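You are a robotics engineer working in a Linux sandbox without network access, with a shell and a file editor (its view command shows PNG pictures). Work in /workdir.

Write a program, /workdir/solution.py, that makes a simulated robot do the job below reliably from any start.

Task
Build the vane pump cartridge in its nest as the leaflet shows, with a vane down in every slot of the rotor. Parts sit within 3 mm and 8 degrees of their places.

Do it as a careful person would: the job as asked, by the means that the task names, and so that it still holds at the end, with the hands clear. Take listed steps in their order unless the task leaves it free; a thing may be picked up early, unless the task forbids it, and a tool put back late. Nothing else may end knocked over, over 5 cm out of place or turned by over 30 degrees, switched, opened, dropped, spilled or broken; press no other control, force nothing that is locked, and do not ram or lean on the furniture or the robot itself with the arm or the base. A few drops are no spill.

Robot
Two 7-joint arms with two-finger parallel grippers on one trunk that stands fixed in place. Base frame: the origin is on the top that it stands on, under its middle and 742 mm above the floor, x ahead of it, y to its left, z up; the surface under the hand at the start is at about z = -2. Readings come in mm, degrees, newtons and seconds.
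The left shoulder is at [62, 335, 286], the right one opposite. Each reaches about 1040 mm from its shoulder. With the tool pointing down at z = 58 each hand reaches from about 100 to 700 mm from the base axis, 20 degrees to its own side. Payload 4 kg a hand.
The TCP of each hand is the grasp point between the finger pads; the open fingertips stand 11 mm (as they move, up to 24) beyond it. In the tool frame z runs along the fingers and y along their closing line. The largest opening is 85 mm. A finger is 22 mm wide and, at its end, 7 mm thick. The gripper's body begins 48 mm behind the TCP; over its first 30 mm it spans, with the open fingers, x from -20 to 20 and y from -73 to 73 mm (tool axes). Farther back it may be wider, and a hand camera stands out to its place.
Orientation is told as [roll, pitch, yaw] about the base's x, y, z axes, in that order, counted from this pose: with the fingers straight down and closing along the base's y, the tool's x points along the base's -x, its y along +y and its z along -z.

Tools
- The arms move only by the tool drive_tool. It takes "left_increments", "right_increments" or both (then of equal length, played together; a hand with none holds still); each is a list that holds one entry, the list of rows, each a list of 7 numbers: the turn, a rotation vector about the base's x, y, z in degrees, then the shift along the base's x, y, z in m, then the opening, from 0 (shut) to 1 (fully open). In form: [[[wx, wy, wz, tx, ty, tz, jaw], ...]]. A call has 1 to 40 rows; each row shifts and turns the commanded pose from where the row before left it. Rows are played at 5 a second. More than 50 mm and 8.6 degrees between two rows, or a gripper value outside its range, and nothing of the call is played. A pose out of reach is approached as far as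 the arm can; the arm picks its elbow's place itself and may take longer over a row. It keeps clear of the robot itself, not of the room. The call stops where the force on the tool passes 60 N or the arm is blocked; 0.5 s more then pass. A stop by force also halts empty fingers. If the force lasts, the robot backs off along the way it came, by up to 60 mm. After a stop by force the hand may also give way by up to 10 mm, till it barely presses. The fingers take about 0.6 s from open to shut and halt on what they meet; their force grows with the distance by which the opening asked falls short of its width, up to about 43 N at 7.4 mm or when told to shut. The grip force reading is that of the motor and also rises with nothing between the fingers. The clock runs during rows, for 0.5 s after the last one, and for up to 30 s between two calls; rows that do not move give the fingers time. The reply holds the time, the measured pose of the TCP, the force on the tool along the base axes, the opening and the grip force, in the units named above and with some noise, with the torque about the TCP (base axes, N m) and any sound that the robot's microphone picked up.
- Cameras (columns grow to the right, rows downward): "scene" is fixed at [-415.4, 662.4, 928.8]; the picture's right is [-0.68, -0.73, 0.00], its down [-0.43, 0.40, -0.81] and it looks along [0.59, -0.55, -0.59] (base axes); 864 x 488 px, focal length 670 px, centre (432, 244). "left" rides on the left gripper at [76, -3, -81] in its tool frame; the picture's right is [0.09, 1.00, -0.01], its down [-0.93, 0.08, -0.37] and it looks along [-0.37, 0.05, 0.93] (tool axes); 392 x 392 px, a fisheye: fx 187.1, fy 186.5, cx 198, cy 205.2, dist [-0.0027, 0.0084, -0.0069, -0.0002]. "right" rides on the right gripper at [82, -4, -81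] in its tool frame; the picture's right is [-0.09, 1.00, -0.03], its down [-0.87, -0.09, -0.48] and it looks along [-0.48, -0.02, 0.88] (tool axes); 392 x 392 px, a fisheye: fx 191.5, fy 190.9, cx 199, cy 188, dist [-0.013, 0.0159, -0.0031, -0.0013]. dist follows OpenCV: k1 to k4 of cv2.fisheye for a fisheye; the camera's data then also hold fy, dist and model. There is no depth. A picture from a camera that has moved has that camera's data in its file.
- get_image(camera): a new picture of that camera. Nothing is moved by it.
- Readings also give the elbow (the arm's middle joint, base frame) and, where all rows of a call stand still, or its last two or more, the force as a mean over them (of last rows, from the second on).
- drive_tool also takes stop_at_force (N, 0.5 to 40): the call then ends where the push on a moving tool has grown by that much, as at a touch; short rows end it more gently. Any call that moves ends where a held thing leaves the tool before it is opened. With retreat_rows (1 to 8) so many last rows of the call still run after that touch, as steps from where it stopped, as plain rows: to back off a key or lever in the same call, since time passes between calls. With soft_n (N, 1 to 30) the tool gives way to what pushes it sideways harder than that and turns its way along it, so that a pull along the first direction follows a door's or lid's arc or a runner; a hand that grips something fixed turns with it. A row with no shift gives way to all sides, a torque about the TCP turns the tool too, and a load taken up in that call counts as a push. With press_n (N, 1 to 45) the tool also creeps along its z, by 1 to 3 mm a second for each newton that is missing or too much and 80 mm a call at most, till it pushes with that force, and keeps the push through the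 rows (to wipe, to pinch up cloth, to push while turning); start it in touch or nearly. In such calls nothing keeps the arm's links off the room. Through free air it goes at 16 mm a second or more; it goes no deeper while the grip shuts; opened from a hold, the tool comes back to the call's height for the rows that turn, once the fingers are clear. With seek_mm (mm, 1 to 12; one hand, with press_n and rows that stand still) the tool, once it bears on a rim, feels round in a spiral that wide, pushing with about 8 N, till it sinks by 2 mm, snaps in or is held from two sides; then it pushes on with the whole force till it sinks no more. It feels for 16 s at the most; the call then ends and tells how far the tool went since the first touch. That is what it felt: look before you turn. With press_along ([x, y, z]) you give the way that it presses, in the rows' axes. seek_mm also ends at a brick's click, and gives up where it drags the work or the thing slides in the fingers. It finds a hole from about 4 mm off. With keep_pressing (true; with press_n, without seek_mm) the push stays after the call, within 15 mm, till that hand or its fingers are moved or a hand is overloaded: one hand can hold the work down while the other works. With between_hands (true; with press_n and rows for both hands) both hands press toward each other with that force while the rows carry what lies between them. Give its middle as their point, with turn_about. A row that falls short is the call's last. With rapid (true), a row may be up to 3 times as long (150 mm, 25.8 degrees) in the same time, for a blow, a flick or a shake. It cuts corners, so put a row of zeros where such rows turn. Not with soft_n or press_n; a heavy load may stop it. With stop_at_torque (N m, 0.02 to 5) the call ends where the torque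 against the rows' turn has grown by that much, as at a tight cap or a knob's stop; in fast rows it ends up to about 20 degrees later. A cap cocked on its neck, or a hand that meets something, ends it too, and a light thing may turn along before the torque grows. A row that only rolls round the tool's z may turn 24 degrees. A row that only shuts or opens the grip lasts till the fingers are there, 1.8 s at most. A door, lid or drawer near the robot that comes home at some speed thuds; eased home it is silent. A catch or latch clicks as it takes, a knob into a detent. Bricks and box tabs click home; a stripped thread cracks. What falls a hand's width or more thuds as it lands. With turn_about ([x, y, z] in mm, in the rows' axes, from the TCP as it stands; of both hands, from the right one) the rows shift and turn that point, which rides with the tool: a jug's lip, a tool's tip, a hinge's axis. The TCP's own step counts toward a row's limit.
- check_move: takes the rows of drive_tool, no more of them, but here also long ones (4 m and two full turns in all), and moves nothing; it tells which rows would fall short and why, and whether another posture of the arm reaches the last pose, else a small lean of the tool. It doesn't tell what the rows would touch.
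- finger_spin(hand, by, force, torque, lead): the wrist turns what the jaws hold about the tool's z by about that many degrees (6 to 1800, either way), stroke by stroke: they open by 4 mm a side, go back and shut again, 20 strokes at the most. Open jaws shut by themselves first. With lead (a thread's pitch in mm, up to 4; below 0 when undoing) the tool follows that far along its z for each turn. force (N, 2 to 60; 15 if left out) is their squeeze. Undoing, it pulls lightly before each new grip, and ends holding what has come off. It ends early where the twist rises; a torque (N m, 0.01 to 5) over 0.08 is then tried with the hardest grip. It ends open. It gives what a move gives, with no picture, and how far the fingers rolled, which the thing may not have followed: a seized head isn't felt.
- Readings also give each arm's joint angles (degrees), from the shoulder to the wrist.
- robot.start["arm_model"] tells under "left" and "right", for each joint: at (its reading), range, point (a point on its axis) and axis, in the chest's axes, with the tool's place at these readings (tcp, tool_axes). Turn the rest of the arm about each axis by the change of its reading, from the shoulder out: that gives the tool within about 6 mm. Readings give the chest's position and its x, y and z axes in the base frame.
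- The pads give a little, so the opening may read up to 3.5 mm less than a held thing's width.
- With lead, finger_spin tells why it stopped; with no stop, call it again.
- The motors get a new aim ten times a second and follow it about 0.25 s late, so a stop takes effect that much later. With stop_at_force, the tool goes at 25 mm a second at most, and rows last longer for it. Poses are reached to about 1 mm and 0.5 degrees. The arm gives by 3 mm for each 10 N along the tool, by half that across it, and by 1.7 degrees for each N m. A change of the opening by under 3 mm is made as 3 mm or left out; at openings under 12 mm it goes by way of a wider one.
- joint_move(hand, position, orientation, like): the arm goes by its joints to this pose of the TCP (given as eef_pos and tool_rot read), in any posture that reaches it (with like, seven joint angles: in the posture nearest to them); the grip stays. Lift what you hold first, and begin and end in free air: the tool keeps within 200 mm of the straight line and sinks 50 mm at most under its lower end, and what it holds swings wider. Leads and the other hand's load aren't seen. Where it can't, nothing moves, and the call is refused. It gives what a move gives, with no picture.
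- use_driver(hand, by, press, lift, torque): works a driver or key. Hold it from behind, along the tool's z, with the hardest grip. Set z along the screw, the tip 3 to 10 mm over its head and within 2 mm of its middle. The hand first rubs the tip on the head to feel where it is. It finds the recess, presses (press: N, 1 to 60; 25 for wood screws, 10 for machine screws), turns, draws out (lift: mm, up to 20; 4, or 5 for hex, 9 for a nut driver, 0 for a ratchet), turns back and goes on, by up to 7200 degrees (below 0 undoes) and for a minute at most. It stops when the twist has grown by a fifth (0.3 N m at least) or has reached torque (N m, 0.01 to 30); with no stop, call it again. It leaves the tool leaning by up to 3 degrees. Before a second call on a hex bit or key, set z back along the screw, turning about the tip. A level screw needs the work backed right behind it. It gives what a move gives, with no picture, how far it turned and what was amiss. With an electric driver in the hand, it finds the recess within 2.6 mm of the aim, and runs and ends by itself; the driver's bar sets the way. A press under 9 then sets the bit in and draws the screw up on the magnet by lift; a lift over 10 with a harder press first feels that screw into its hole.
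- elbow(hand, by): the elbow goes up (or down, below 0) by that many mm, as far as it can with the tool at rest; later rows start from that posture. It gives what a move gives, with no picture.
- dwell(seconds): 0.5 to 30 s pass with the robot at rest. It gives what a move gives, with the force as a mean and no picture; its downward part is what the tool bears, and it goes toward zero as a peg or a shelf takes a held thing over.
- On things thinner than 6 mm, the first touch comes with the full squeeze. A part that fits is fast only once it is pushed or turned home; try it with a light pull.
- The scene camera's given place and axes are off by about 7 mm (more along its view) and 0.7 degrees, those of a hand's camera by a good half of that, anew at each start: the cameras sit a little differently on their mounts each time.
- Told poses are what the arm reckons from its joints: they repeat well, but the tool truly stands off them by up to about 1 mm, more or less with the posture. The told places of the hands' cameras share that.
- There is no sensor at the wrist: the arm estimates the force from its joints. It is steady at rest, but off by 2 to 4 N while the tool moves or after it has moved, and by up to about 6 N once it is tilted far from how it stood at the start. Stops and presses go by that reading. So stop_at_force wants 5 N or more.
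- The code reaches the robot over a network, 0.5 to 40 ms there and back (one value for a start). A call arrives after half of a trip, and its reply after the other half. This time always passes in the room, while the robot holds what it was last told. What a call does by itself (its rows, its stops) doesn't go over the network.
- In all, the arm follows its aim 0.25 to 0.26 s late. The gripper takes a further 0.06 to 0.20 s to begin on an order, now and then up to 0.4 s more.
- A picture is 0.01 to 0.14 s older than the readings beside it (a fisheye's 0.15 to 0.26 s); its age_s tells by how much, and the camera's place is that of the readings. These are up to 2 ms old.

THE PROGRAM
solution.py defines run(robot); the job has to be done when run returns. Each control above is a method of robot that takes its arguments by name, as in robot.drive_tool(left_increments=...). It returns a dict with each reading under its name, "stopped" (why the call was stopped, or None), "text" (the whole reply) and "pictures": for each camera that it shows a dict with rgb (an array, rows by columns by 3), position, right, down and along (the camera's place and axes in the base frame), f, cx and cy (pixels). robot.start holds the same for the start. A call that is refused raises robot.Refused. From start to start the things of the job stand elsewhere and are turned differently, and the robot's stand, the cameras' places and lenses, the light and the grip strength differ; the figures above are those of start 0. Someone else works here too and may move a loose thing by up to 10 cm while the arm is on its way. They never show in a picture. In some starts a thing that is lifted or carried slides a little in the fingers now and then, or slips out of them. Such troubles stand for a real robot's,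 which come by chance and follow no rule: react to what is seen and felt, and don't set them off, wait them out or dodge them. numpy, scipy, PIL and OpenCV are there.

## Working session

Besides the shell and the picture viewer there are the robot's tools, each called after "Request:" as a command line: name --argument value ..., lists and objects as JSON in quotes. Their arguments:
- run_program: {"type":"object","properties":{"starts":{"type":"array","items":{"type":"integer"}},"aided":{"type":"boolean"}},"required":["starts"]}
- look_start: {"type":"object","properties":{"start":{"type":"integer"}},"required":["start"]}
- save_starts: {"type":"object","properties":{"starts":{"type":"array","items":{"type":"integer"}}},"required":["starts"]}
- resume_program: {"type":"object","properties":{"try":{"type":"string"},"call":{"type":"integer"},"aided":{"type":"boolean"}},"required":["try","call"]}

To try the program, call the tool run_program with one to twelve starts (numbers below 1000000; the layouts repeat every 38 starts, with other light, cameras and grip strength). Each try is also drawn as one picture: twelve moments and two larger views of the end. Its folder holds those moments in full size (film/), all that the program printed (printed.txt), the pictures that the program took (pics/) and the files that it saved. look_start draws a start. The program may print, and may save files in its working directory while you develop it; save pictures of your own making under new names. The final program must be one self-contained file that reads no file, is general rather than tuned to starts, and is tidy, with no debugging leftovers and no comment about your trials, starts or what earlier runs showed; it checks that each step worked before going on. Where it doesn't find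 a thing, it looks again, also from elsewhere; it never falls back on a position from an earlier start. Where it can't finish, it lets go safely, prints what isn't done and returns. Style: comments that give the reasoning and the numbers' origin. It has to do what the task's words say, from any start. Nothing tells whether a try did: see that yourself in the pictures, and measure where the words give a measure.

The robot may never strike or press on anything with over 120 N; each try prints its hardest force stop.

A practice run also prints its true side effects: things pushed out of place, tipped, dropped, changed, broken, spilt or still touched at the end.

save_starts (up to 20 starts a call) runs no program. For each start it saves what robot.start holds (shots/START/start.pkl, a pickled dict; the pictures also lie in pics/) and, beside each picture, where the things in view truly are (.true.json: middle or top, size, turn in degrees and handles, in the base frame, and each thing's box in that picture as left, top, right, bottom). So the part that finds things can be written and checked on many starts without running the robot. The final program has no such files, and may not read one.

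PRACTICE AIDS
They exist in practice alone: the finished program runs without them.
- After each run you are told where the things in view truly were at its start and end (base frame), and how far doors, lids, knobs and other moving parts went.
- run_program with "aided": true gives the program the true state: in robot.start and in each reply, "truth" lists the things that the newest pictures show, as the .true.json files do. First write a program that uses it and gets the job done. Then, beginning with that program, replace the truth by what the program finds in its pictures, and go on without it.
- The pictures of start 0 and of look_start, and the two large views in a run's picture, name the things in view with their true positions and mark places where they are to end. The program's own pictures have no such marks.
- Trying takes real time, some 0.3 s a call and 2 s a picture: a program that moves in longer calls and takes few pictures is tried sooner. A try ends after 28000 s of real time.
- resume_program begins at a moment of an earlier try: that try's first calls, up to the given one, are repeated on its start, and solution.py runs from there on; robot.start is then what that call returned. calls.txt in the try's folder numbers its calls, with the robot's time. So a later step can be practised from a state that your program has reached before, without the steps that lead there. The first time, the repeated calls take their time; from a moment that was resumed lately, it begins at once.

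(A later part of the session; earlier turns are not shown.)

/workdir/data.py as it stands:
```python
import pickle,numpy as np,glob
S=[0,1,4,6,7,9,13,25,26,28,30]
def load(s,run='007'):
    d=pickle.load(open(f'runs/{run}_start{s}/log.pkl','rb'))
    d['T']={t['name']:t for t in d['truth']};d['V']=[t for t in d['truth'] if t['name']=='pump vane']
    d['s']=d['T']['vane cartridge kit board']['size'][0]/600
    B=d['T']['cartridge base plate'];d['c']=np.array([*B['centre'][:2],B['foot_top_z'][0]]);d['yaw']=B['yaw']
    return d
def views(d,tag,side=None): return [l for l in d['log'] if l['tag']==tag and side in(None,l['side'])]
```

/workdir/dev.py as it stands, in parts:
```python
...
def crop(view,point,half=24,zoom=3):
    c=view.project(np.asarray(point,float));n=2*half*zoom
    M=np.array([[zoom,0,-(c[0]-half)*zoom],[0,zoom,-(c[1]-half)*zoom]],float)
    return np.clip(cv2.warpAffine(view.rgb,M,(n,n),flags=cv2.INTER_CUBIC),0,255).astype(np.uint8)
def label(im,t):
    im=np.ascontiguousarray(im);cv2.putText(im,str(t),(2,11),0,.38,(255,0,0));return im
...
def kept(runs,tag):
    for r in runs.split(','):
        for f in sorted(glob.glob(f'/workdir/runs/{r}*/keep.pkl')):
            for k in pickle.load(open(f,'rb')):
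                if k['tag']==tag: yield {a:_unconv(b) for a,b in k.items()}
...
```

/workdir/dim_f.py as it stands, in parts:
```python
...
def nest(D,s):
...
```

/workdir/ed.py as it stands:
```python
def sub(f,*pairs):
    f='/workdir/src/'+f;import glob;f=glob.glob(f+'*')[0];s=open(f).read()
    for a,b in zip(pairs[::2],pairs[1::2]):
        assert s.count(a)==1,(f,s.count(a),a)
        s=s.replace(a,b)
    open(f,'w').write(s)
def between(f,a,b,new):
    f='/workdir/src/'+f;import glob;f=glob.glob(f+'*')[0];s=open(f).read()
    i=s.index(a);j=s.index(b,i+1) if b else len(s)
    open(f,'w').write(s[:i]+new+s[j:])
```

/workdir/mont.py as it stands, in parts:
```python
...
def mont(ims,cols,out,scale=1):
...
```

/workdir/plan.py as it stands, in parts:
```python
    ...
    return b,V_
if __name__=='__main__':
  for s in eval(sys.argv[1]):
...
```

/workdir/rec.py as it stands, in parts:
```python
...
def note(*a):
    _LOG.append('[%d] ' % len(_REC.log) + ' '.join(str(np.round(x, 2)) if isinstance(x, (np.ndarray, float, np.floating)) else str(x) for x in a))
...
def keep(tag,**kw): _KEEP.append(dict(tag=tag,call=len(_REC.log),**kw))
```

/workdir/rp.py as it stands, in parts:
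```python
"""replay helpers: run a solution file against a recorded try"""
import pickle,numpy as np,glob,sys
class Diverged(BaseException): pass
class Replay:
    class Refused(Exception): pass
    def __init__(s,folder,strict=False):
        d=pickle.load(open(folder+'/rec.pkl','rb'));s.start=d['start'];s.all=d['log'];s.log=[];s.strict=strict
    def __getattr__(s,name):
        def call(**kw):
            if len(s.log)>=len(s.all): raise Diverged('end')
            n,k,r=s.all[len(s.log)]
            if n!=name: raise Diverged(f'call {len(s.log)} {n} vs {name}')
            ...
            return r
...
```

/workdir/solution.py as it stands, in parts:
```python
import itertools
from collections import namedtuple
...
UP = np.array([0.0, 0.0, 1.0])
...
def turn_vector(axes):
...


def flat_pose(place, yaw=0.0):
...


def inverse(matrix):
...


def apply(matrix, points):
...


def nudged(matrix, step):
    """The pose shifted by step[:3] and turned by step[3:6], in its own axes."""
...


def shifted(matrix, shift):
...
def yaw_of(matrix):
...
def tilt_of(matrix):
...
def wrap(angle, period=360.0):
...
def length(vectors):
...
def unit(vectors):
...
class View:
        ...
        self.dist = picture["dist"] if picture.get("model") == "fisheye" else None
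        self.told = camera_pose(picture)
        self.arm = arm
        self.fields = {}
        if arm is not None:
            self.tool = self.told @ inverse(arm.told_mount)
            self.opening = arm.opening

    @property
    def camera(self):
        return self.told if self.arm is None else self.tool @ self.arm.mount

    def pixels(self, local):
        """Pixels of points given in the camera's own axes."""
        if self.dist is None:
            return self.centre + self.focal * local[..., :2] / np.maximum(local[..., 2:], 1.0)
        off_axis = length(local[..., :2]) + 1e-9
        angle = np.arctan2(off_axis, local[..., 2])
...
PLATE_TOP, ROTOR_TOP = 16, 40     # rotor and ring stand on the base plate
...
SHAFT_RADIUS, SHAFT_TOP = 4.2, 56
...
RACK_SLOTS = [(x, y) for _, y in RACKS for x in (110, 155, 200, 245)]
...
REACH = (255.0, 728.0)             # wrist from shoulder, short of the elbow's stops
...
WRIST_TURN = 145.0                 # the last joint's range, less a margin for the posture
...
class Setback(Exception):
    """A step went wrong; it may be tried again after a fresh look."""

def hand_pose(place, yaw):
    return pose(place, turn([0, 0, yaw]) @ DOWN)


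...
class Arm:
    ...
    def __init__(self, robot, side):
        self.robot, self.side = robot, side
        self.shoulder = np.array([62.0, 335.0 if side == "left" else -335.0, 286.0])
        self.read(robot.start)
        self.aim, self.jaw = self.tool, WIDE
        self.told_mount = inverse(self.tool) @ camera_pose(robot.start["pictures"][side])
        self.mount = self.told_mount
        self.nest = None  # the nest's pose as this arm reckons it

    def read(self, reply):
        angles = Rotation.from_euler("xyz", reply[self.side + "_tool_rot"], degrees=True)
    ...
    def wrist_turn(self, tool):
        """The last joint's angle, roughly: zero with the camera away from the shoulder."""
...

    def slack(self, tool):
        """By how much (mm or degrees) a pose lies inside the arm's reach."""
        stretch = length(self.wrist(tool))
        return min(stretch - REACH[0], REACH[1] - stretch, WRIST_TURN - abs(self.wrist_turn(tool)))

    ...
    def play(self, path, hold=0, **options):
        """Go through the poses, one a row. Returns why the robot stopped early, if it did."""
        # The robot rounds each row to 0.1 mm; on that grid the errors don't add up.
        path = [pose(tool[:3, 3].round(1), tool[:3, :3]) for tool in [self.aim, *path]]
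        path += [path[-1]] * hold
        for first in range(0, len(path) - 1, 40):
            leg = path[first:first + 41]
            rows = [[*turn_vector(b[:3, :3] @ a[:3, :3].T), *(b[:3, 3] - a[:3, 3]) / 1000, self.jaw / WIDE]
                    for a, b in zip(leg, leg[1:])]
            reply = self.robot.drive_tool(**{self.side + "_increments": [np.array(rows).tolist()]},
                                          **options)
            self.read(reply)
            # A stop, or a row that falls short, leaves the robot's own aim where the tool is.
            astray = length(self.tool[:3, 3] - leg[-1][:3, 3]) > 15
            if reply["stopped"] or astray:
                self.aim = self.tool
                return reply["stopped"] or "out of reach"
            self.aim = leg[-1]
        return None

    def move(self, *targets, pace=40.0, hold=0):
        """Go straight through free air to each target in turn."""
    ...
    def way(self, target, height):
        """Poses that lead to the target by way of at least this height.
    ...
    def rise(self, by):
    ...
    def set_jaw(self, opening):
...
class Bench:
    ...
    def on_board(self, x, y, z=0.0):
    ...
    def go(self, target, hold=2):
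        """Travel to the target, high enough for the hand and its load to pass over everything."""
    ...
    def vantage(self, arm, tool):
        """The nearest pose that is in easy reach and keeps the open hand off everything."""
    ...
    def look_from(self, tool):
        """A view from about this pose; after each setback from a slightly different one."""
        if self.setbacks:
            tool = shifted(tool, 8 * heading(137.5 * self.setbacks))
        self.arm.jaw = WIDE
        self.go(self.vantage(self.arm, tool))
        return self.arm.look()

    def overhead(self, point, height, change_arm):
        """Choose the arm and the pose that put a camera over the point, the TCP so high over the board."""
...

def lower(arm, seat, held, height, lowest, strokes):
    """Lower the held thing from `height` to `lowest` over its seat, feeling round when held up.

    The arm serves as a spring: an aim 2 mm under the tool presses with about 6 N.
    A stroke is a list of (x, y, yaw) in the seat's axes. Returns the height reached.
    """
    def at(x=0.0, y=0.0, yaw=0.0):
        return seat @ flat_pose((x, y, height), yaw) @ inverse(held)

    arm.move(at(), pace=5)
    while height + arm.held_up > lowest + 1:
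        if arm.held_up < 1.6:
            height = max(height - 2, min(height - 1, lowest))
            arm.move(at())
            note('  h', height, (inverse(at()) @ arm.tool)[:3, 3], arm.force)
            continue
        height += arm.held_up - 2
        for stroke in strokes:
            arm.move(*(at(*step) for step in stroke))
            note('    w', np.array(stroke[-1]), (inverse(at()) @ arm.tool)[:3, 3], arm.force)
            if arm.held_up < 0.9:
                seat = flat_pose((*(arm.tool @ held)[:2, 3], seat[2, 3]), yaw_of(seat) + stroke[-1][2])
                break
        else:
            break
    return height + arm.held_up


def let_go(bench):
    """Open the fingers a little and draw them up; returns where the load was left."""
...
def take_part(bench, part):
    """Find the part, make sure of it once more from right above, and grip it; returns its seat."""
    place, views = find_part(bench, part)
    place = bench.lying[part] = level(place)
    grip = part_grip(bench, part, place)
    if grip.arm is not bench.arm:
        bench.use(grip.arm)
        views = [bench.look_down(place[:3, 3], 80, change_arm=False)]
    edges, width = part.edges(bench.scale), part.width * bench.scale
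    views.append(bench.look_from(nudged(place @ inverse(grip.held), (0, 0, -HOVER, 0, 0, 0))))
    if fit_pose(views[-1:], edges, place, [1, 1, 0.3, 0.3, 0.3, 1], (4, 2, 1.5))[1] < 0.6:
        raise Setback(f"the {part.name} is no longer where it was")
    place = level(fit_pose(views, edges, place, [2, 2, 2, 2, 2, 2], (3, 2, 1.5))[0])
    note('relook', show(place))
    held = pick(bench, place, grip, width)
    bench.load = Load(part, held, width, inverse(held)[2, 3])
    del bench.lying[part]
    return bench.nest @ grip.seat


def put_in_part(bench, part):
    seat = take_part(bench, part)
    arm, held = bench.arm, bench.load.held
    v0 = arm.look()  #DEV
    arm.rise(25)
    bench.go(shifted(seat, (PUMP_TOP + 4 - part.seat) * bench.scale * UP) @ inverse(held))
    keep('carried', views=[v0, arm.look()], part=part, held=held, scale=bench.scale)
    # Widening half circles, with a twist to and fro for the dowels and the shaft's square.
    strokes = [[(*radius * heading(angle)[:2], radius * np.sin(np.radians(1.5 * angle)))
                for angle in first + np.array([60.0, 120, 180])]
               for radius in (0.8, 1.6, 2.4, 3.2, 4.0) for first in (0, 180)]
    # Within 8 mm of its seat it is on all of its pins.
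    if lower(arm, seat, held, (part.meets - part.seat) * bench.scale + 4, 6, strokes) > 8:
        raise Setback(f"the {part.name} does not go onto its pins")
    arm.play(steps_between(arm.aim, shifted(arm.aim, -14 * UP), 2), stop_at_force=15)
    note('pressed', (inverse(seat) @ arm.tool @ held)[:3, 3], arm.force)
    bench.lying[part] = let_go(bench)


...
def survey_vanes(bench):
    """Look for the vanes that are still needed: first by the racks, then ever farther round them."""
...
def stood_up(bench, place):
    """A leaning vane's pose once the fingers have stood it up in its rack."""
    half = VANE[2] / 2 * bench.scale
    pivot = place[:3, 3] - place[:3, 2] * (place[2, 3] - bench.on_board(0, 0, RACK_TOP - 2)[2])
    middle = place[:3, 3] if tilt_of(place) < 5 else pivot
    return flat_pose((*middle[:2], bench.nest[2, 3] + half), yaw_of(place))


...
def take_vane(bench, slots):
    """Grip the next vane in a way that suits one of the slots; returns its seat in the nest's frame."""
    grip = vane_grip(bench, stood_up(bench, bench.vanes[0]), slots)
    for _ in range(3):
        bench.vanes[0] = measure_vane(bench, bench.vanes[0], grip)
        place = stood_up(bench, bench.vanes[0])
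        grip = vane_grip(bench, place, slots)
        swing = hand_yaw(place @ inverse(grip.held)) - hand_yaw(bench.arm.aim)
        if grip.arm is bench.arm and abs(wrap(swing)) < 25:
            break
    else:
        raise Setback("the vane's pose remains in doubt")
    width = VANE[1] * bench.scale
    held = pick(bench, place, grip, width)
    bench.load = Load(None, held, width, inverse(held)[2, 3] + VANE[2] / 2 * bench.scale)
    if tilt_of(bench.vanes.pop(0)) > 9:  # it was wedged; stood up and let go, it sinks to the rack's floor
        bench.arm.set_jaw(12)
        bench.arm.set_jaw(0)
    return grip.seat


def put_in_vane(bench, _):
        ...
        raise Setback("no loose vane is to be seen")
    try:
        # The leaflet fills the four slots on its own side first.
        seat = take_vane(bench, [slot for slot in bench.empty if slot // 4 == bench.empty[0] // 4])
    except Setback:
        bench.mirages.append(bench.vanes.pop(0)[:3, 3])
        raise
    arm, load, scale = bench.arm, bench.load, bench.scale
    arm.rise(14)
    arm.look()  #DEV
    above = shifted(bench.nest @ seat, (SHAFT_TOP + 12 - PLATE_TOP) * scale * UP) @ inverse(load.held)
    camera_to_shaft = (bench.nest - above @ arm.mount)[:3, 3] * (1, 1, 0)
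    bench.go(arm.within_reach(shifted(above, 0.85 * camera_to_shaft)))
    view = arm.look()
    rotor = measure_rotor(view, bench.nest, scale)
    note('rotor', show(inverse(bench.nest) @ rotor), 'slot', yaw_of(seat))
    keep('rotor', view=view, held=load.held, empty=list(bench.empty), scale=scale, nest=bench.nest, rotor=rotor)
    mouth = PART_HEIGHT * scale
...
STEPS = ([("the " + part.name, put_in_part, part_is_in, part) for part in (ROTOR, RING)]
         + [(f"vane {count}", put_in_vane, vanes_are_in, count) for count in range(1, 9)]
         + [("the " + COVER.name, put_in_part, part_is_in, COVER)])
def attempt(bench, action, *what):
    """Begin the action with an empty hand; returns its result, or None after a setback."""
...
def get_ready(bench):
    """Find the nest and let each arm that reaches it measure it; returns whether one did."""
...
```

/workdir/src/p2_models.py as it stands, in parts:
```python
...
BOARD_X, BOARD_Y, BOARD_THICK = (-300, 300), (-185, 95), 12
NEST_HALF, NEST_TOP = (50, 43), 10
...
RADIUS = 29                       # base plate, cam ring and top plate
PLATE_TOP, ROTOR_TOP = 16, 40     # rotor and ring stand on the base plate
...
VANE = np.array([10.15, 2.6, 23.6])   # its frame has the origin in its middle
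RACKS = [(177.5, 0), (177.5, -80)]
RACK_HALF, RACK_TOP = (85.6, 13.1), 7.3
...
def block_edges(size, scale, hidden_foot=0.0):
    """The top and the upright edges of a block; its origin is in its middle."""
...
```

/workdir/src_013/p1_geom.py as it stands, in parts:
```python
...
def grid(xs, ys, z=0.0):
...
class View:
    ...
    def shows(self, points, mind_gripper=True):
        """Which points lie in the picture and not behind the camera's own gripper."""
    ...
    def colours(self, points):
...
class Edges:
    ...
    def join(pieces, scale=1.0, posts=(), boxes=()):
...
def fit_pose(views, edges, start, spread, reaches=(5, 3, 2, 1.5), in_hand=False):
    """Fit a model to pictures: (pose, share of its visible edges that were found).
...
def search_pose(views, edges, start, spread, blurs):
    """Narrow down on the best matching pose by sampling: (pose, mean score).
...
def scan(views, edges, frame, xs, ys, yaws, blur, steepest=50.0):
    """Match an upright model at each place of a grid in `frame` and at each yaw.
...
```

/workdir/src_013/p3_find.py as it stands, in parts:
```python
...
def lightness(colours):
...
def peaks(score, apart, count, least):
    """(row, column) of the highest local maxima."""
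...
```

```bash
cd /workdir && python - <<'E'
from ed import *
between('p5','    def slack(self, tool):','    @property\n    def held_up','''    def room_inward(self, tool):
        """By how much the wrist keeps off the robot's trunk, and off the other, parked arm."""
        x, y, z = self.shoulder + self.wrist(tool)
        across = -y * np.sign(self.shoulder[1])
        return np.array([x - 160 - 0.25 * across, np.clip(805 - z, 215, 310) - across])

    def slack(self, tool):
        """By how much (mm or degrees) a pose lies inside the arm's reach."""
        stretch = length(self.wrist(tool))
        return min(stretch - REACH[0], REACH[1] - stretch, WRIST_TURN - abs(self.wrist_turn(tool)),
                   *self.room_inward(tool),
                   *(length(self.wrist(tool) - wrist) - 40 for wrist in self.barred))

    def within_reach(self, tool, farthest=REACH[1]):
        """The pose, shifted level into the arm's reach if need be."""
        ahead, outward = np.maximum(-self.room_inward(tool), 0)
        tool = shifted(tool, (ahead, outward * np.sign(self.shoulder[1]), 0))
        wrist = self.wrist(tool)
        limits = np.sqrt(np.maximum(np.square((REACH[0], farthest)) - wrist[2] ** 2, 180 ** 2))
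        out = wrist * (1, 1, 0)
        return shifted(tool, unit(out) * np.clip(length(out), *limits) - out)

''')
sub('p5','''        self.nest = None  # the nest's pose as this arm reckons it
''','''        self.nest = None  # the nest's pose as this arm reckons it
        self.barred = []  # places of the wrist that turned out to be out of reach
''','''                self.aim = self.tool
                return reply["stopped"] or "out of reach"
''','''                self.aim = self.tool
                if reply["stopped"]:
                    return reply["stopped"]
                self.barred.append(self.wrist(leg[-1]))
                raise OutOfReach(f"the {self.side} arm does not get there")
''','''def hand_pose(''','''class OutOfReach(Setback):
    """A move fell short of its end."""


def hand_pose(''')
sub('p6','''        self.go(self.vantage(self.arm, tool))
        return''','''        with contextlib.suppress(OutOfReach):  # a view from where it gets to will do
            self.go(self.vantage(self.arm, tool))
        return''')
sub('p1','import itertools','import contextlib\nimport itertools')
sub('p7','def lower(','''def lift(bench):
    """Draw the load straight up. If it sticks, ease it round; it must not drag the board along."""
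    arm, held = bench.arm, bench.load.held
    start = arm.aim
    for x, y, yaw in ((0, 0, 0), (0, 0, 3), (0, 0, -3), (0, 1, 0), (0, -1, 0), (1, 0, 0), (-1, 0, 0)):
        arm.move(shifted(start @ held @ flat_pose((x, y, 0), yaw), 14 * UP) @ inverse(held), pace=7)
        if arm.held_up > -4:
            return
    arm.move(start, pace=7)
    let_go(bench)
    raise Setback("it sticks where it stands")


def lower(''')
sub('p8','''    del bench.lying[part]
''','''    lift(bench)
    del bench.lying[part]
''','''    arm.rise(25)
''','')
sub('p9','''    return flat_pose((*middle[:2], bench.nest[2, 3] + half), yaw_of(place))
''','''    yaw = yaw_of(place)
    if min(length((bench.on_board(*slot) - middle)[:2]) for slot in RACK_SLOTS) < 5:
        yaw -= wrap(yaw - yaw_of(bench.nest) - 90, 180)  # gripped askew, it would jam in the slot
    return flat_pose((*middle[:2], bench.nest[2, 3] + half), yaw)
''','''        bench.arm.set_jaw(0)
    return grip.seat''','''        bench.arm.set_jaw(0)
    lift(bench)
    bench.vanes.pop(0)
    return grip.seat''','tilt_of(bench.vanes.pop(0)) > 9','tilt_of(bench.vanes[0]) > 9','''    arm.rise(14)
''','')
E
cat > e6.py <<'E'

# ---- dev: drop vanes on purpose and look at them
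def build(bench):
    rng = np.random.default_rng(int(abs(bench.robot.start['left_eef_pos'][0] * 10 + bench.robot.start['pictures']['left']['f'] * 100)))
    get_ready(bench)
    for _, put_in, is_in, what in STEPS[:2]:
        for _ in range(3):
            attempt(bench, put_in, what)
            if attempt(bench, is_in, what): break
    survey_vanes(bench)
    def drop(bench):
        seat = take_vane(bench, [int(k) for k in rng.permutation(8)[:3]])
        arm, load, scale = bench.arm, bench.load, bench.scale
        start = arm.aim
        above = shifted(bench.nest @ seat, (SHAFT_TOP + 12 - PLATE_TOP) * scale * UP) @ inverse(load.held)
        low = rng.random() < 0.5
        path = arm.way(above, above[2, 3])
        k = rng.integers(2, len(path) + 1)
        arm.jaw = 0
        path = [arm.aim] + path + [path[-1]] * 3
        leg = path[:k + 3]
        rows = [[*turn_vector(b[:3, :3] @ a[:3, :3].T), *(b[:3, 3] - a[:3, 3]) / 1000, (16 / 85 if i >= k - 1 else 0)] for i, (a, b) in enumerate(zip(leg, leg[1:]))]
        arm.read(bench.robot.drive_tool(**{arm.side + '_increments': [np.array(rows).tolist()]}))
        arm.aim = arm.tool; arm.jaw = 16; bench.load = None
        p = (arm.tool @ load.held)[:3, 3]
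        tool = bench.overhead(p, 70, False)
        views = [bench.look_from(tool)] + [bench.look_from(nudged(tool, (x, y, 0, 0, 0, 0))) for x, y in ((0, 60), (60, 0), (0, -60))]
        keep('wide', views=views, nest=bench.nest, scale=scale, lost=p, start=start)
        truth = [t for n, _, r in _REC.log[-8:] if n == 'get_image' for t in r['truth'] if t['name'] == 'pump vane' and t['tilt'] > 20]
        new = [t for t in truth if all(length(np.subtract(t['centre'], q)) > 3 for q in seen)]
        for t in new:
            if any(length(np.subtract(t['centre'], q)) < 3 for q in seen): continue
            seen.append(t['centre'])
            tool = bench.overhead(np.array(t['centre']) + rng.normal(0, 2, 3), max(35, t['centre'][2] - bench.nest[2, 3] + 30), False)
            views = [bench.look_from(nudged(tool, (x, y, 0, 0, 0, 0))) for x, y in ((0, 55), (0, -55), (40, 0), (0, 0))]
            keep('close', views=views, nest=bench.nest, scale=scale, true=t)
            note('DROPPED', t['centre'], t['yaw'], t['tilt'], apply(inverse(bench.nest), t['centre']) / scale)
    seen = []
    for _ in range(len(bench.vanes)):
        n = len(bench.vanes)
        attempt(bench, drop)
        if len(bench.vanes) >= n and bench.vanes: bench.vanes.pop(0)
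        if not bench.vanes: break
    return []
E
cat src/p*.py e6.py rec.py > solution.py && python -m pyflakes solution.py | head; sed -i 's/    def hook(views,nest,scale,\*a,_f=g\[.spot_vanes.\],g=g,\*\*k):/    def hook(views,nest,scale,*a,_f=None,g=g,**k):/' extract.py; python - <<'E'
import pickle
d=pickle.load(open('/workdir/runs/015_start93/rec.pkl','rb'))
for t in d['log'][190][2]['truth']:
    if t['name']=='pump vane': print(t)
E
```

```text
{'name': 'pump vane', 'centre': [690.0, 100.0, 22.0], 'size': [9.0, 2.0, 22.0], 'yaw': -170.0, 'tilt': 3, 'foot_top_z': [11.0, 33.0]}
{'name': 'pump vane', 'centre': [682.0, 141.0, 22.0], 'size': [9.0, 2.0, 22.0], 'yaw': 11.0, 'tilt': 0, 'foot_top_z': [11.0, 33.0]}
{'name': 'pump vane', 'centre': [624.0, -22.0, 37.0], 'size': [9.0, 2.0, 22.0], 'yaw': -147.0, 'tilt': 0, 'foot_top_z': [26.0, 48.0]}
{'name': 'pump vane', 'centre': [622.0, -12.0, 37.0], 'size': [9.0, 2.0, 22.0], 'yaw': -12.0, 'tilt': 0, 'foot_top_z': [26.0, 48.0]}
{'name': 'pump vane', 'centre': [640.0, 104.0, 12.0], 'size': [9.0, 2.0, 22.0], 'yaw': 161.0, 'tilt': 90, 'foot_top_z': [11.0, 14.0]}
{'name': 'pump vane', 'centre': [608.0, 127.0, 22.0], 'size': [9.0, 2.0, 22.0], 'yaw': 10.0, 'tilt': 0, 'foot_top_z': [11.0, 33.0]}
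{'name': 'pump vane', 'centre': [601.0, 169.0, 22.0], 'size': [9.0, 2.0, 22.0], 'yaw': -170.0, 'tilt': 0, 'foot_top_z': [11.0, 33.0]}
{'name': 'pump vane', 'centre': [579.0, 238.0, 12.0], 'size': [9.0, 2.0, 22.0], 'yaw': -163.0, 'tilt': 90, 'foot_top_z': [11.0, 14.0]}
python3.13: No module named pyflakes
```

Request:
run_program --starts '[114,117,120,123,100,93]' --aided true

```text
start 114: the program ran to its end; ended at 450 s after 337 calls; force stops 0; side effects: none; picture: runs/016_start114/film.png
truly, at the start (base frame, mm): slotted rotor middle [237.0, 218.0, 22.0], turned -176.0 degrees; cam ring middle [392.0, 34.0, 22.0], turned -80.0 degrees; pump vane middle [233.0, -110.0, 22.0], turned -177.0 degrees; pump vane middle [232.0, -156.0, 22.0], turned 178.0 degrees; pump vane middle [231.0, -201.0, 22.0], turned -3.0 degrees; pump vane middle [230.0, -247.0, 22.0], turned 179.0 degrees; pump vane middle [317.0, -92.0, 22.0], turned -1.0 degrees; pump vane middle [313.0, -158.0, 22.0], turned 179.0 degrees; pump vane middle [312.0, -203.0, 22.0], turned 179.0 degrees; pump vane middle [311.0, -249.0, 22.0], turned -178.0 degrees; top port plate middle [282.0, 101.0, 22.0], turned -90.0 degrees; vane cartridge leaflet middle [557.0, 123.0, 130.0], turned -89.0 degrees; cartridge base plate middle [317.0, -1.0, 38.0], turned -91.0 degrees; blue works t-shirt middle [686.0, -233.0, 36.0], its own corners (two of the hem, then the upper outer ends) [[627.0, -352.0, -1.0], [662.0, -277.0, -1.0], [752.0, -255.0, -1.0], [556.0, -298.0, -1.0]], the middle of its top edge [711.0, -115.0, -1.0], 14% lying open; vane cartridge kit board middle [271.0, 0.0, 9.0], turned -91.0 degrees
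truly, at the end (base frame, mm): slotted rotor middle [317.0, -1.0, 38.0], turned -91.0 degrees; cam ring middle [317.0, -1.0, 38.0], turned -91.0 degrees; pump vane middle [233.0, -111.0, 22.0], turned 179.0 degrees; pump vane middle [206.0, -121.0, 11.0], turned -93.0 degrees; pump vane middle [295.0, -65.0, 11.0], turned -1.0 degrees; pump vane middle [259.0, -26.0, 11.0], turned 3.0 degrees; pump vane middle [306.0, 4.0, 51.0], turned -50.0 degrees; pump vane middle [324.0, -77.0, 11.0], turned 64.0 degrees; pump vane middle [318.0, -123.0, 19.0], turned -161.0 degrees; pump vane middle [308.0, -171.0, 19.0], turned -144.0 degrees; top port plate middle [282.0, 101.0, 22.0], turned -90.0 degrees; grey tray middle [617.0, 592.0, 180.0], turned -91.0 degrees; vane cartridge leaflet middle [557.0, 123.0, 130.0], turned -89.0 degrees
The cartridge is built.

start 117: the program ran to its end; ended at 448 s after 343 calls; force stops 0; side effects: none; picture: runs/016_start117/film.png
truly, at the start (base frame, mm): slotted rotor middle [353.0, 240.0, 21.0], turned 9.0 degrees; cam ring middle [432.0, 44.0, 21.0], turned -20.0 degrees; pump vane middle [228.0, -217.0, 21.0], turned -6.0 degrees; pump vane middle [248.0, -264.0, 21.0], turned 173.0 degrees; top port plate middle [377.0, 143.0, 21.0], turned -33.0 degrees; cartridge base plate middle [354.0, -35.0, 37.0], turned -97.0 degrees; vane cartridge kit board middle [310.0, -30.0, 9.0], turned -97.0 degrees; vane cartridge leaflet middle [687.0, 83.0, 130.0], turned -88.0 degrees; blue works t-shirt middle [701.0, -301.0, 37.0], its own corners (two of the hem, then the upper outer ends) [[631.0, -413.0, -1.0], [673.0, -342.0, -1.0], [765.0, -328.0, -1.0], [566.0, -353.0, -1.0]], the middle of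 its top edge [737.0, -185.0, -1.0], 14% lying open
truly, at the end (base frame, mm): slotted rotor middle [354.0, -35.0, 37.0], turned 83.0 degrees; cam ring middle [354.0, -35.0, 37.0], turned 83.0 degrees; pump vane middle [371.0, -51.0, 50.0], turned 129.0 degrees; pump vane middle [340.0, -43.0, 52.0], turned -61.0 degrees; pump vane middle [229.0, -216.0, 21.0], turned -4.0 degrees; pump vane middle [256.0, -255.0, 19.0], turned -144.0 degrees; pump vane middle [369.0, -72.0, 21.0], turned -39.0 degrees; pump vane middle [366.0, -40.0, 50.0], turned 135.0 degrees; pump vane middle [343.0, -44.0, 50.0], turned 38.0 degrees; pump vane middle [343.0, -172.0, 19.0], turned 149.0 degrees; top port plate middle [377.0, 143.0, 21.0], turned -33.0 degrees; grey tray middle [708.0, 527.0, 182.0], turned -97.0 degrees
The cartridge is built.

start 120: the program ran to its end; ended at 378 s after 316 calls; force stops 0; side effects: none; picture: runs/016_start120/film.png
truly, at the start (base frame, mm): slotted rotor middle [361.0, -708.0, 20.0], turned -18.0 degrees; cam ring middle [377.0, -556.0, 20.0], turned 36.0 degrees; pump vane middle [661.0, -449.0, 20.0], turned 140.0 degrees; pump vane middle [693.0, -412.0, 20.0], turned 140.0 degrees; pump vane middle [723.0, -376.0, 20.0], turned -40.0 degrees; pump vane middle [755.0, -338.0, 20.0], turned 140.0 degrees; pump vane middle [624.0, -396.0, 20.0], turned -44.0 degrees; pump vane middle [626.0, -358.0, 20.0], turned 140.0 degrees; pump vane middle [657.0, -319.0, 21.0], turned 141.0 degrees; pump vane middle [689.0, -283.0, 20.0], turned 140.0 degrees; top port plate middle [436.0, -456.0, 20.0], turned -58.0 degrees; blue works t-shirt middle [378.0, -74.0, 33.0], its own corners (two of the hem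, then the upper outer ends) [[498.0, -19.0, -4.0], [425.0, -55.0, -4.0], [340.0, -17.0, -5.0], [520.0, -105.0, -5.0]], the middle of its top edge [285.0, -151.0, -4.0], 14% lying open; cartridge base plate middle [520.0, -484.0, 37.0], turned 50.0 degrees; vane cartridge leaflet middle [209.0, -423.0, 127.0], turned 54.0 degrees; vane cartridge kit board middle [556.0, -516.0, 6.0], turned 50.0 degrees
truly, at the end (base frame, mm): slotted rotor middle [520.0, -485.0, 37.0], turned 50.0 degrees; cam ring middle [520.0, -485.0, 37.0], turned 50.0 degrees; pump vane middle [701.0, -480.0, 8.0], turned -112.0 degrees; pump vane middle [494.0, -487.0, 51.0], turned -56.0 degrees; pump vane middle [615.0, -439.0, 8.0], turned 177.0 degrees; pump vane middle [643.0, -410.0, 12.0], turned -43.0 degrees; pump vane middle [626.0, -357.0, 20.0], turned 140.0 degrees; pump vane middle [667.0, -323.0, 21.0], turned -43.0 degrees; pump vane middle [668.0, -264.0, 8.0], turned -125.0 degrees; top port plate middle [436.0, -456.0, 20.0], turned -58.0 degrees; vane cartridge leaflet middle [209.0, -423.0, 127.0], turned 54.0 degrees; cartridge base plate middle [520.0, -485.0, 37.0], turned 50.0 degrees; vane cartridge kit board middle [556.0, -516.0, 6.0], turned 50.0 degrees
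The cartridge is built.

start 123: the program ran to its end; ended at 384 s after 309 calls; force stops 0; side effects: none; picture: runs/016_start123/film.png
truly, at the start (base frame, mm): slotted rotor middle [276.0, 161.0, 14.0], turned 130.0 degrees; cam ring middle [443.0, 100.0, 9.0], turned -67.0 degrees; pump vane middle [278.0, -90.0, 14.0], turned -174.0 degrees; pump vane middle [283.0, -133.0, 14.0], turned -172.0 degrees; pump vane middle [288.0, -175.0, 14.0], turned -173.0 degrees; pump vane middle [293.0, -218.0, 14.0], turned -176.0 degrees; pump vane middle [353.0, -81.0, 14.0], turned -173.0 degrees; pump vane middle [358.0, -124.0, 14.0], turned -173.0 degrees; top port plate middle [448.0, -36.0, 11.0], turned 15.0 degrees; vane cartridge leaflet middle [599.0, 210.0, 124.0], turned -88.0 degrees; cartridge base plate middle [341.0, 23.0, 29.0], turned -83.0 degrees; vane cartridge kit board middle [299.0, 18.0, 1.0], turned -83.0 degrees; blue works t-shirt middle [742.0, -154.0, 30.0], its own corners (two of the hem, then the upper outer ends) [[701.0, -280.0, -8.0], [724.0, -201.0, -7.0], [810.0, -166.0, -8.0], [623.0, -236.0, -8.0]], the middle of its top edge [750.0, -33.0, -7.0], 14% lying open
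truly, at the end (base frame, mm): slotted rotor middle [341.0, 23.0, 29.0], turned -173.0 degrees; cam ring middle [341.0, 22.0, 29.0], turned -83.0 degrees; pump vane middle [304.0, -56.0, 14.0], turned -135.0 degrees; pump vane middle [355.0, 34.0, 42.0], turned -174.0 degrees; pump vane middle [287.0, -176.0, 14.0], turned -173.0 degrees; pump vane middle [323.0, -55.0, 4.0], turned -179.0 degrees; pump vane middle [330.0, -8.0, 23.0], turned 93.0 degrees; pump vane middle [327.0, 15.0, 29.0], turned -149.0 degrees; pump vane middle [342.0, -52.0, 4.0], turned 110.0 degrees; top port plate middle [448.0, -36.0, 11.0], turned 15.0 degrees; grey tray middle [556.0, 653.0, 173.0], turned -83.0 degrees; vane cartridge leaflet middle [599.0, 210.0, 124.0], turned -88.0 degrees
The cartridge is built.

start 100: the program ran to its end; ended at 402 s after 318 calls; force stops 0; side effects: none; picture: runs/016_start100/film.png
truly, at the start (base frame, mm): slotted rotor middle [270.0, 32.0, 23.0], turned -57.0 degrees; cam ring middle [436.0, 26.0, 23.0], turned -175.0 degrees; pump vane middle [253.0, -149.0, 23.0], turned 171.0 degrees; pump vane middle [271.0, -183.0, 23.0], turned 179.0 degrees; pump vane middle [251.0, -241.0, 23.0], turned 176.0 degrees; pump vane middle [269.0, -275.0, 23.0], turned 179.0 degrees; pump vane middle [372.0, -179.0, 23.0], turned 146.0 degrees; pump vane middle [352.0, -231.0, 23.0], turned -4.0 degrees; pump vane middle [351.0, -277.0, 23.0], turned 179.0 degrees; top port plate middle [431.0, 96.0, 23.0], turned 116.0 degrees; vane cartridge leaflet middle [679.0, 113.0, 131.0], turned -88.0 degrees; cartridge base plate middle [357.0, -26.0, 40.0], turned -91.0 degrees; vane cartridge kit board middle [311.0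, -25.0, 10.0], turned -91.0 degrees
truly, at the end (base frame, mm): slotted rotor middle [357.0, -26.0, 40.0], turned -1.0 degrees; cam ring middle [358.0, -26.0, 40.0], turned -91.0 degrees; pump vane middle [252.0, -149.0, 23.0], turned 170.0 degrees; pump vane middle [312.0, -109.0, 23.0], turned -147.0 degrees; pump vane middle [309.0, -297.0, 12.0], turned 134.0 degrees; pump vane middle [349.0, -102.0, 12.0], turned -166.0 degrees; pump vane middle [374.0, -117.0, 12.0], turned 24.0 degrees; pump vane middle [366.0, -87.0, 12.0], turned -102.0 degrees; top port plate middle [431.0, 96.0, 23.0], turned 116.0 degrees; grey tray middle [655.0, 567.0, 181.0], turned -91.0 degrees
Setback: the vane's pose remains in doubt.
The cartridge is built.

start 93: the program ran to its end; ended at 427 s after 344 calls; force stops 0; side effects: none; picture: runs/016_start93/film.png
truly, at the start (base frame, mm): slotted rotor middle [735.0, -238.0, 22.0], turned -169.0 degrees; cam ring middle [654.0, -171.0, 22.0], turned 162.0 degrees; top port plate middle [613.0, -97.0, 22.0], turned -140.0 degrees; vane cartridge leaflet middle [394.0, -147.0, 133.0], turned 104.0 degrees; blue works t-shirt middle [290.0, 223.0, 39.0], its own corners (two of the hem, then the upper outer ends) [[337.0, 347.0, 1.0], [310.0, 269.0, 2.0], [222.0, 238.0, 1.0], [413.0, 301.0, 1.0]], the middle of its top edge [278.0, 103.0, 2.0], 14% lying open; cartridge base plate middle [685.0, 30.0, 37.0], turned 94.0 degrees; vane cartridge kit board middle [726.0, 33.0, 10.0], turned 94.0 degrees
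truly, at the end (base frame, mm): slotted rotor middle [685.0, 30.0, 37.0], turned -86.0 degrees; cam ring middle [685.0, 30.0, 37.0], turned -86.0 degrees; pump vane middle [741.0, 128.0, 20.0], turned 89.0 degrees; pump vane middle [709.0, 65.0, 25.0], turned -142.0 degrees; pump vane middle [715.0, 216.0, 12.0], turned -53.0 degrees; pump vane middle [707.0, 123.0, 12.0], turned -30.0 degrees; pump vane middle [679.0, 102.0, 12.0], turned 123.0 degrees; pump vane middle [672.0, 126.0, 20.0], turned -5.0 degrees; pump vane middle [663.0, 84.0, 17.0], turned 153.0 degrees; pump vane middle [640.0, 101.0, 12.0], turned 77.0 degrees; top port plate middle [613.0, -97.0, 22.0], turned -140.0 degrees; 46 mm guide ring middle [238.0, -526.0, 167.0], turned 94.0 degrees; grey tray middle [435.0, -617.0, 182.0], turned 38.0 degrees; 42 mm wiper ring middle [244.0, -606.0, 164.0], turned 94.0 degrees; 36 mm rod seal middle [251.0, -686.0, 164.0], turned 94.0 degrees; 42 mm wiper ring middle [111.0, -616.0, 164.0], turned 114.0 degrees
The cartridge is built.
```

```bash
cd /workdir; time python extract.py 016; cat > t_f1.py <<'E'
from dev import *
ims=[]
for i,k in enumerate(kept('016','close')):
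    t=k['true'];p=apply(inverse(k['nest']),t['centre'])/k['scale']
    ims.append(label(crop(k['views'][3],t['centre'],30,3),'%d z%d t%d'%(i,p[2],t['tilt'])))
mont(ims,8,'v/a.png')
E
python t_f1.py
```

```text
Setback: the vane's pose remains in doubt.
The cartridge is built.
The cartridge is built.
The cartridge is built.
The cartridge is built.
The cartridge is built.
The cartridge is built.
real	2m16.037s
user	2m13.585s
sys	0m3.758s
```

View /workdir/v/a.png

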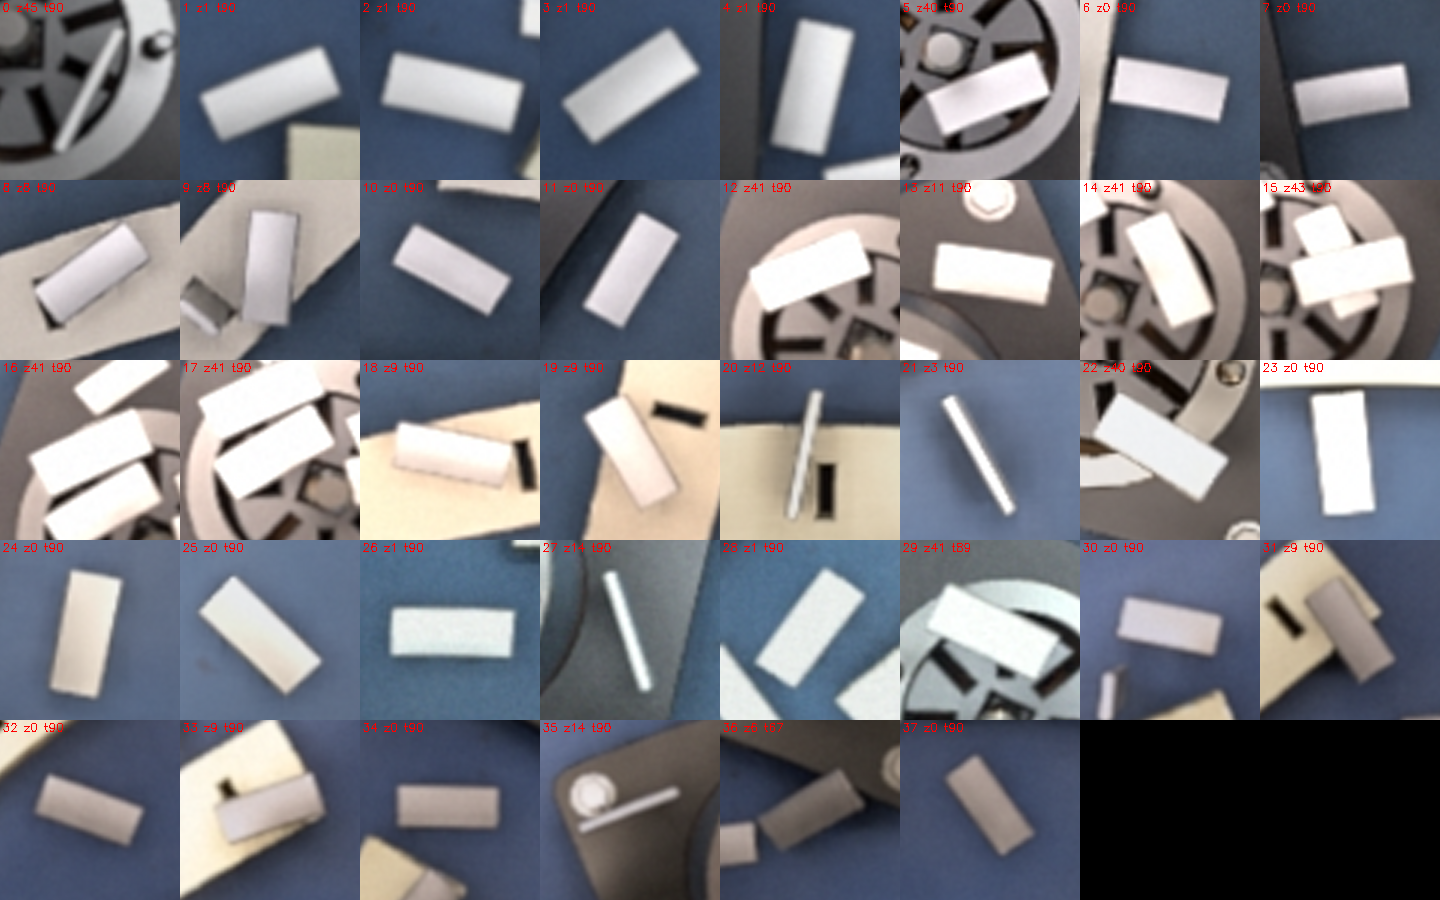

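```bash
cd /workdir && cat > t_f2.py <<'E'
from dev import *
import time
FLAT, ON_EDGE = VANE[[2, 0, 1]], VANE[[2, 1, 0]]
# (middle, half size, top) of what a vane may come to rest on
LEDGES = [((0, 0), (RADIUS, RADIUS), ROTOR_TOP), ((0, 0), NEST_HALF, NEST_TOP),
          *((rack, RACK_HALF, RACK_TOP) for rack in RACKS), ((0, -45), (300, 140), 0), ((0, -45), (400, 240), -BOARD_THICK)]
def ground(points):
    """height of what lies under the points; nest frame, scale 1"""
    return np.select([(np.abs(points[..., :2] - middle) < half).all(-1) for middle, half, _ in LEDGES], [top for *_, top in LEDGES], -99)
def spot_fallen(views, nest, scale, point, radius):
    centre = apply(inverse(nest), point)[:2] / scale
    found = []
    for middle, half, top in LEDGES:
        low, high = np.maximum(np.subtract(middle, half), centre - radius), np.minimum(np.add(middle, half), centre + radius)
        xs, ys = (np.arange(a * scale - 15, b * scale + 15) for a, b in zip(low, high))
        spots = grid(xs, ys) / scale
        here = (ground(spots) == top) & (length(spots[..., :2] - centre) < radius)
        if not here.any(): continue
        for size in (FLAT, ON_EDGE):
            frame = shifted(nest, (top + size[2] / 2) * scale * UP)
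            score, yaw = scan(views, block_edges(size, scale), frame, xs, ys, np.arange(0, 180, 7.5), 0.7)
            for row, column in peaks(score * here, 11, 8, 0.12):
                found.append((score[row, column], size, frame @ flat_pose((xs[column], ys[row], 0), yaw[row, column])))
    return sorted(found, key=first_of, reverse=True)
def stands_out(views, size, place, scale):
    """least contrast across the rim of top face"""
    half = size / 2
    out=[]
    for view in views:
        if not view.shows(place[:3,3]): continue
        inner = grid(np.linspace(-10, 10, 9), np.linspace(-1, 1, 3) * max(half[1] - 1.5, 0), half[2]).reshape(-1,3)
        c = lightness(view.colours(apply(place, inner * scale)))
        out.append(c.std())
    return np.median(out) if out else 9
def refine(views, size, place, scale):
    edges = block_edges(size, scale)
    place, score = search_pose(views, edges, place, [1, 1, 1.5, 4, 8, 4], (1.5, 1, 0.7, 0.5))
    place, share = fit_pose(views, edges, place, [1, 1, 1, 3, 3, 3], (1.5, 1.5))
    return score, share, place
if __name__=='__main__':
  ims=[]
  for i,k in enumerate(kept('016','wide')):
    t0=time.time();F=spot_fallen(k['views'],k['nest'],k['scale'],k['lost'],120);t1=time.time()-t0
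    T=[t for t in k['truth'] if t['name']=='pump vane' and t['tilt']>20 and length((t['centre']-k['lost'])[:2])<115*k['scale']]
    o=[];hit=set();seen=[]
    for sc,size,P in F[:14]:
        s2,sh,P=refine(k['views'],size,P,k['scale'])
        d=[length(t['centre']-P[:3,3]) for t in T];ok=bool(d) and min(d)<2.6
        if ok: hit.add(np.argmin(d))
        tag='T' if ok else 'n' if d and min(d)<13 else 'F'
        o.append('%s%s%d/%d/%d/%d'%(tag,'f' if size is FLAT else 'e',sc*100,s2*100,sh*100,100*stands_out(k['views'],size,P,k['scale'])))
    print(i,'%.1fs'%t1,'miss',len(T)-len(hit),' '.join([x for x in o if x[0]=='T']+[x for x in o if x[0]=='F'][:3]+[x for x in o if x[0]=='n'][:1]))
E
python t_f2.py
```

```text
0 5.6s miss 0 Te32/53/72/3 Ff40/52/60/2 Fe35/44/64/4 Ff32/48/71/57
1 3.4s miss 1 Ff40/53/56/3 Fe38/46/57/7 Ff37/48/52/2
2 5.6s miss 0 Tf51/77/99/10 Te31/52/69/2 Ff38/51/59/2 Fe34/45/60/2 Ff32/48/71/58
3 5.8s miss 0 Tf63/79/86/5 Tf59/78/92/6 Te33/50/68/1 Ff38/48/44/2 Fe37/45/42/20 Fe36/43/45/27
4 5.6s miss 1 Tf62/80/87/7 Tf58/78/92/8 Ff38/49/54/1 Ff36/48/58/3 Fe33/49/43/22
5 5.3s miss 0 Tf62/78/100/6 Te28/58/60/5 Ff38/48/52/2 Ff37/50/63/2 Fe31/15/63/0
6 5.5s miss 0 Tf56/75/92/12 Tf51/78/99/10 Tf49/62/88/9 Te32/53/71/2 Ff38/52/50/1 Fe35/47/43/25 Ff32/49/69/56
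7 5.6s miss 0 Tf50/73/92/9 Ff30/14/71/0 Fe29/32/43/20 Fe27/12/71/40 nf28/41/54/57
8 3.6s miss 0 Tf62/77/99/5 Ff41/52/63/2 Ff39/51/58/1 Ff30/46/71/17 nf27/36/50/11
9 3.7s miss 0 Tf46/62/87/10 Tf46/68/89/5 Ff37/51/50/2 Ff37/48/48/1 Ff33/40/85/18 nf27/42/52/49
10 5.8s miss 1 Tf47/64/76/11 Ff38/51/47/1 Fe34/52/44/7 Fe31/43/43/7 nf51/67/75/10
11 6.2s miss 0 Tf64/79/95/6 Tf40/61/86/22 Tf38/57/92/14 Ff39/51/56/1 Ff38/53/76/3 Fe34/33/69/3
12 6.2s miss 0 Tf65/82/98/7 Tf42/57/92/9 Tf38/57/89/14 Tf35/56/84/23 Tf30/46/88/12 Ff40/53/71/1 Ff40/49/53/1 Fe33/43/74/5 nf29/44/74/54
13 6.0s miss 0 Tf67/82/96/4 Tf64/82/99/2 Tf43/49/84/4 Tf36/63/91/11 Ff40/53/70/1 Ff39/48/53/1 Ff31/50/70/50 ne28/53/75/3
14 5.8s miss 0 Tf69/81/100/5 Tf63/80/100/6 Tf54/71/80/11 Tf47/72/93/6 Ff37/37/52/0 Fe32/30/70/6 Ff31/54/72/2 nf29/33/52/6
15 5.9s miss 0 Ff43/57/56/1 Ff42/54/54/2 Ff38/39/71/2
16 6.5s miss 0 Tf51/71/89/0 Ff40/40/59/0 Ff35/38/58/1 Ff34/51/64/62 nf30/42/60/58
17 5.9s miss 0 Tf59/75/92/2 Tf41/61/80/0 Ff39/52/51/1 Ff35/47/69/48 Ff33/47/68/50 nf30/43/59/55
18 6.4s miss 0 Tf64/80/97/3 Tf52/72/87/0 Tf51/71/92/2 Ff36/35/52/0 Ff36/39/63/1 Ff32/49/76/52 nf32/47/57/50
19 6.3s miss 1 Tf52/64/88/3 Tf46/66/85/1 Tf28/43/71/4 Ff29/13/50/0 Fe27/12/71/39 Ff26/37/58/53 nf32/45/47/49
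20 6.3s miss 1 Tf64/80/98/3 Tf58/77/96/2 Tf54/74/90/0 Tf32/59/78/2 Ff36/39/59/1 Ff36/36/51/0 Ff30/42/46/55 nf34/50/60/53
21 6.5s miss 1 Tf65/82/99/1 Tf53/72/96/2 Tf48/68/90/0 Tf41/67/87/6 Tf37/48/78/2 Ff39/49/47/0 Ff37/49/61/3 Fe36/48/62/6 nf34/43/71/47
22 5.9s miss 0 Tf42/56/91/3 Tf30/48/76/1 Fe40/38/73/6 Ff39/51/49/2 Fe39/52/60/7
23 7.1s miss 0 Fe38/48/84/3 Fe37/48/85/4 Ff35/49/50/1
24 7.1s miss 0 Te32/52/80/1 Fe37/50/82/5 Fe37/47/76/4 Ff36/49/53/0
25 7.3s miss 0 Te29/53/91/1 Fe36/48/71/3 Ff36/49/49/1 Fe36/48/59/6
26 6.7s miss 0 Tf50/71/77/1 Ff37/54/56/0 Fe30/28/61/32 Fe30/42/38/1
27 6.5s miss 1 Tf56/72/89/2 Te32/57/88/2 Ff38/49/47/0 Fe37/50/68/3 Fe36/50/74/6 nf32/45/75/16
28 7.4s miss 0 Tf62/81/100/2 Tf37/58/89/0 Te29/47/92/1 Tf27/36/60/7 Ff37/50/49/1 Fe34/48/78/2 Ff34/50/57/0
29 4.5s miss 1 Tf63/80/89/3 Tf62/77/99/2 Tf32/58/80/3 Fe38/46/55/4 Ff38/51/52/1 Fe37/44/49/4
30 7.2s miss 0 Tf62/81/99/3 Tf40/62/82/4 Ff36/50/49/0 Fe33/51/66/2 Fe32/43/63/3
31 6.1s miss 0 Tf61/79/99/3 Ff40/54/54/1 Fe37/44/55/6 Ff37/57/61/3
32 5.7s miss 0 Tf61/79/100/1 Ff39/51/50/1 Ff37/53/54/1 Ff34/53/57/1
33 5.5s miss 0 Tf59/76/98/3 Ff42/54/55/1 Fe37/45/64/2 Ff35/54/71/62
34 5.7s miss 0 Tf64/81/100/1 Tf61/80/99/2 Te35/54/93/3 Ff38/50/48/1 Ff36/54/62/1 Fe31/33/35/13 nf32/41/53/13
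35 5.3s miss 0 Tf60/78/100/2 Tf58/76/100/5 Tf46/64/78/0 Ff39/54/54/1 Ff34/54/67/62 Fe33/46/58/6 nf29/40/58/6
36 3.8s miss 0 Tf64/82/100/1 Tf64/80/99/2 Tf34/18/96/0 Te34/57/80/1 Ff39/50/55/0 Ff38/51/56/1 Fe34/31/43/14 nf32/40/57/10
37 5.8s miss 1 Tf62/79/100/3 Tf61/81/100/2 Tf47/68/78/0 Ff38/51/42/1 Fe38/43/61/6 Fe37/44/65/5 nf29/41/62/9
38 5.7s miss 1 Tf63/79/99/3 Tf61/80/99/2 Tf45/65/71/0 Ff38/51/46/1 Fe37/44/61/6 Fe37/43/61/4 nf29/40/58/9
39 6.1s miss 0 Tf54/71/99/6 Ff40/50/48/3 Ff39/51/65/3 Fe35/46/46/3
40 3.6s miss 0 Tf58/75/100/3 Tf41/55/91/3 Fe42/50/38/3 Fe42/50/31/9 Ff38/50/51/4
41 3.5s miss 0 Tf56/72/99/4 Tf54/73/100/3 Tf42/53/85/3 Fe40/49/44/1 Ff39/50/51/3 Fe36/48/49/1
42 5.8s miss 0 Tf57/74/98/5 Tf40/54/85/4 Tf40/49/60/5 Fe40/47/49/16 Fe39/47/42/4 Fe37/37/45/14 nf31/40/59/7
43 5.6s miss 0 Tf56/74/99/4 Tf54/70/100/4 Tf41/51/63/4 Tf37/51/85/4 Fe35/52/43/10 Fe34/45/38/7 Fe34/45/49/14
44 5.6s miss 1 Tf54/69/100/3 Tf51/73/99/4 Tf38/38/72/5 Te25/51/80/5 Fe39/49/35/3 Ff35/53/89/3 Fe33/48/38/6 ne30/35/54/6
45 5.2s miss 2 Tf55/73/100/4 Tf53/70/99/5 Tf32/47/90/4 Tf30/50/89/3 Fe33/51/39/13 Fe31/33/54/9 Ff30/48/61/54 nf38/50/70/4
46 5.4s miss 2 Tf57/76/100/3 Tf55/73/100/3 Tf54/70/100/6 Tf37/53/93/5 Tf35/63/98/5 Fe34/53/46/12 Fe33/34/45/9 Fe32/51/46/3 nf39/48/71/6
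```

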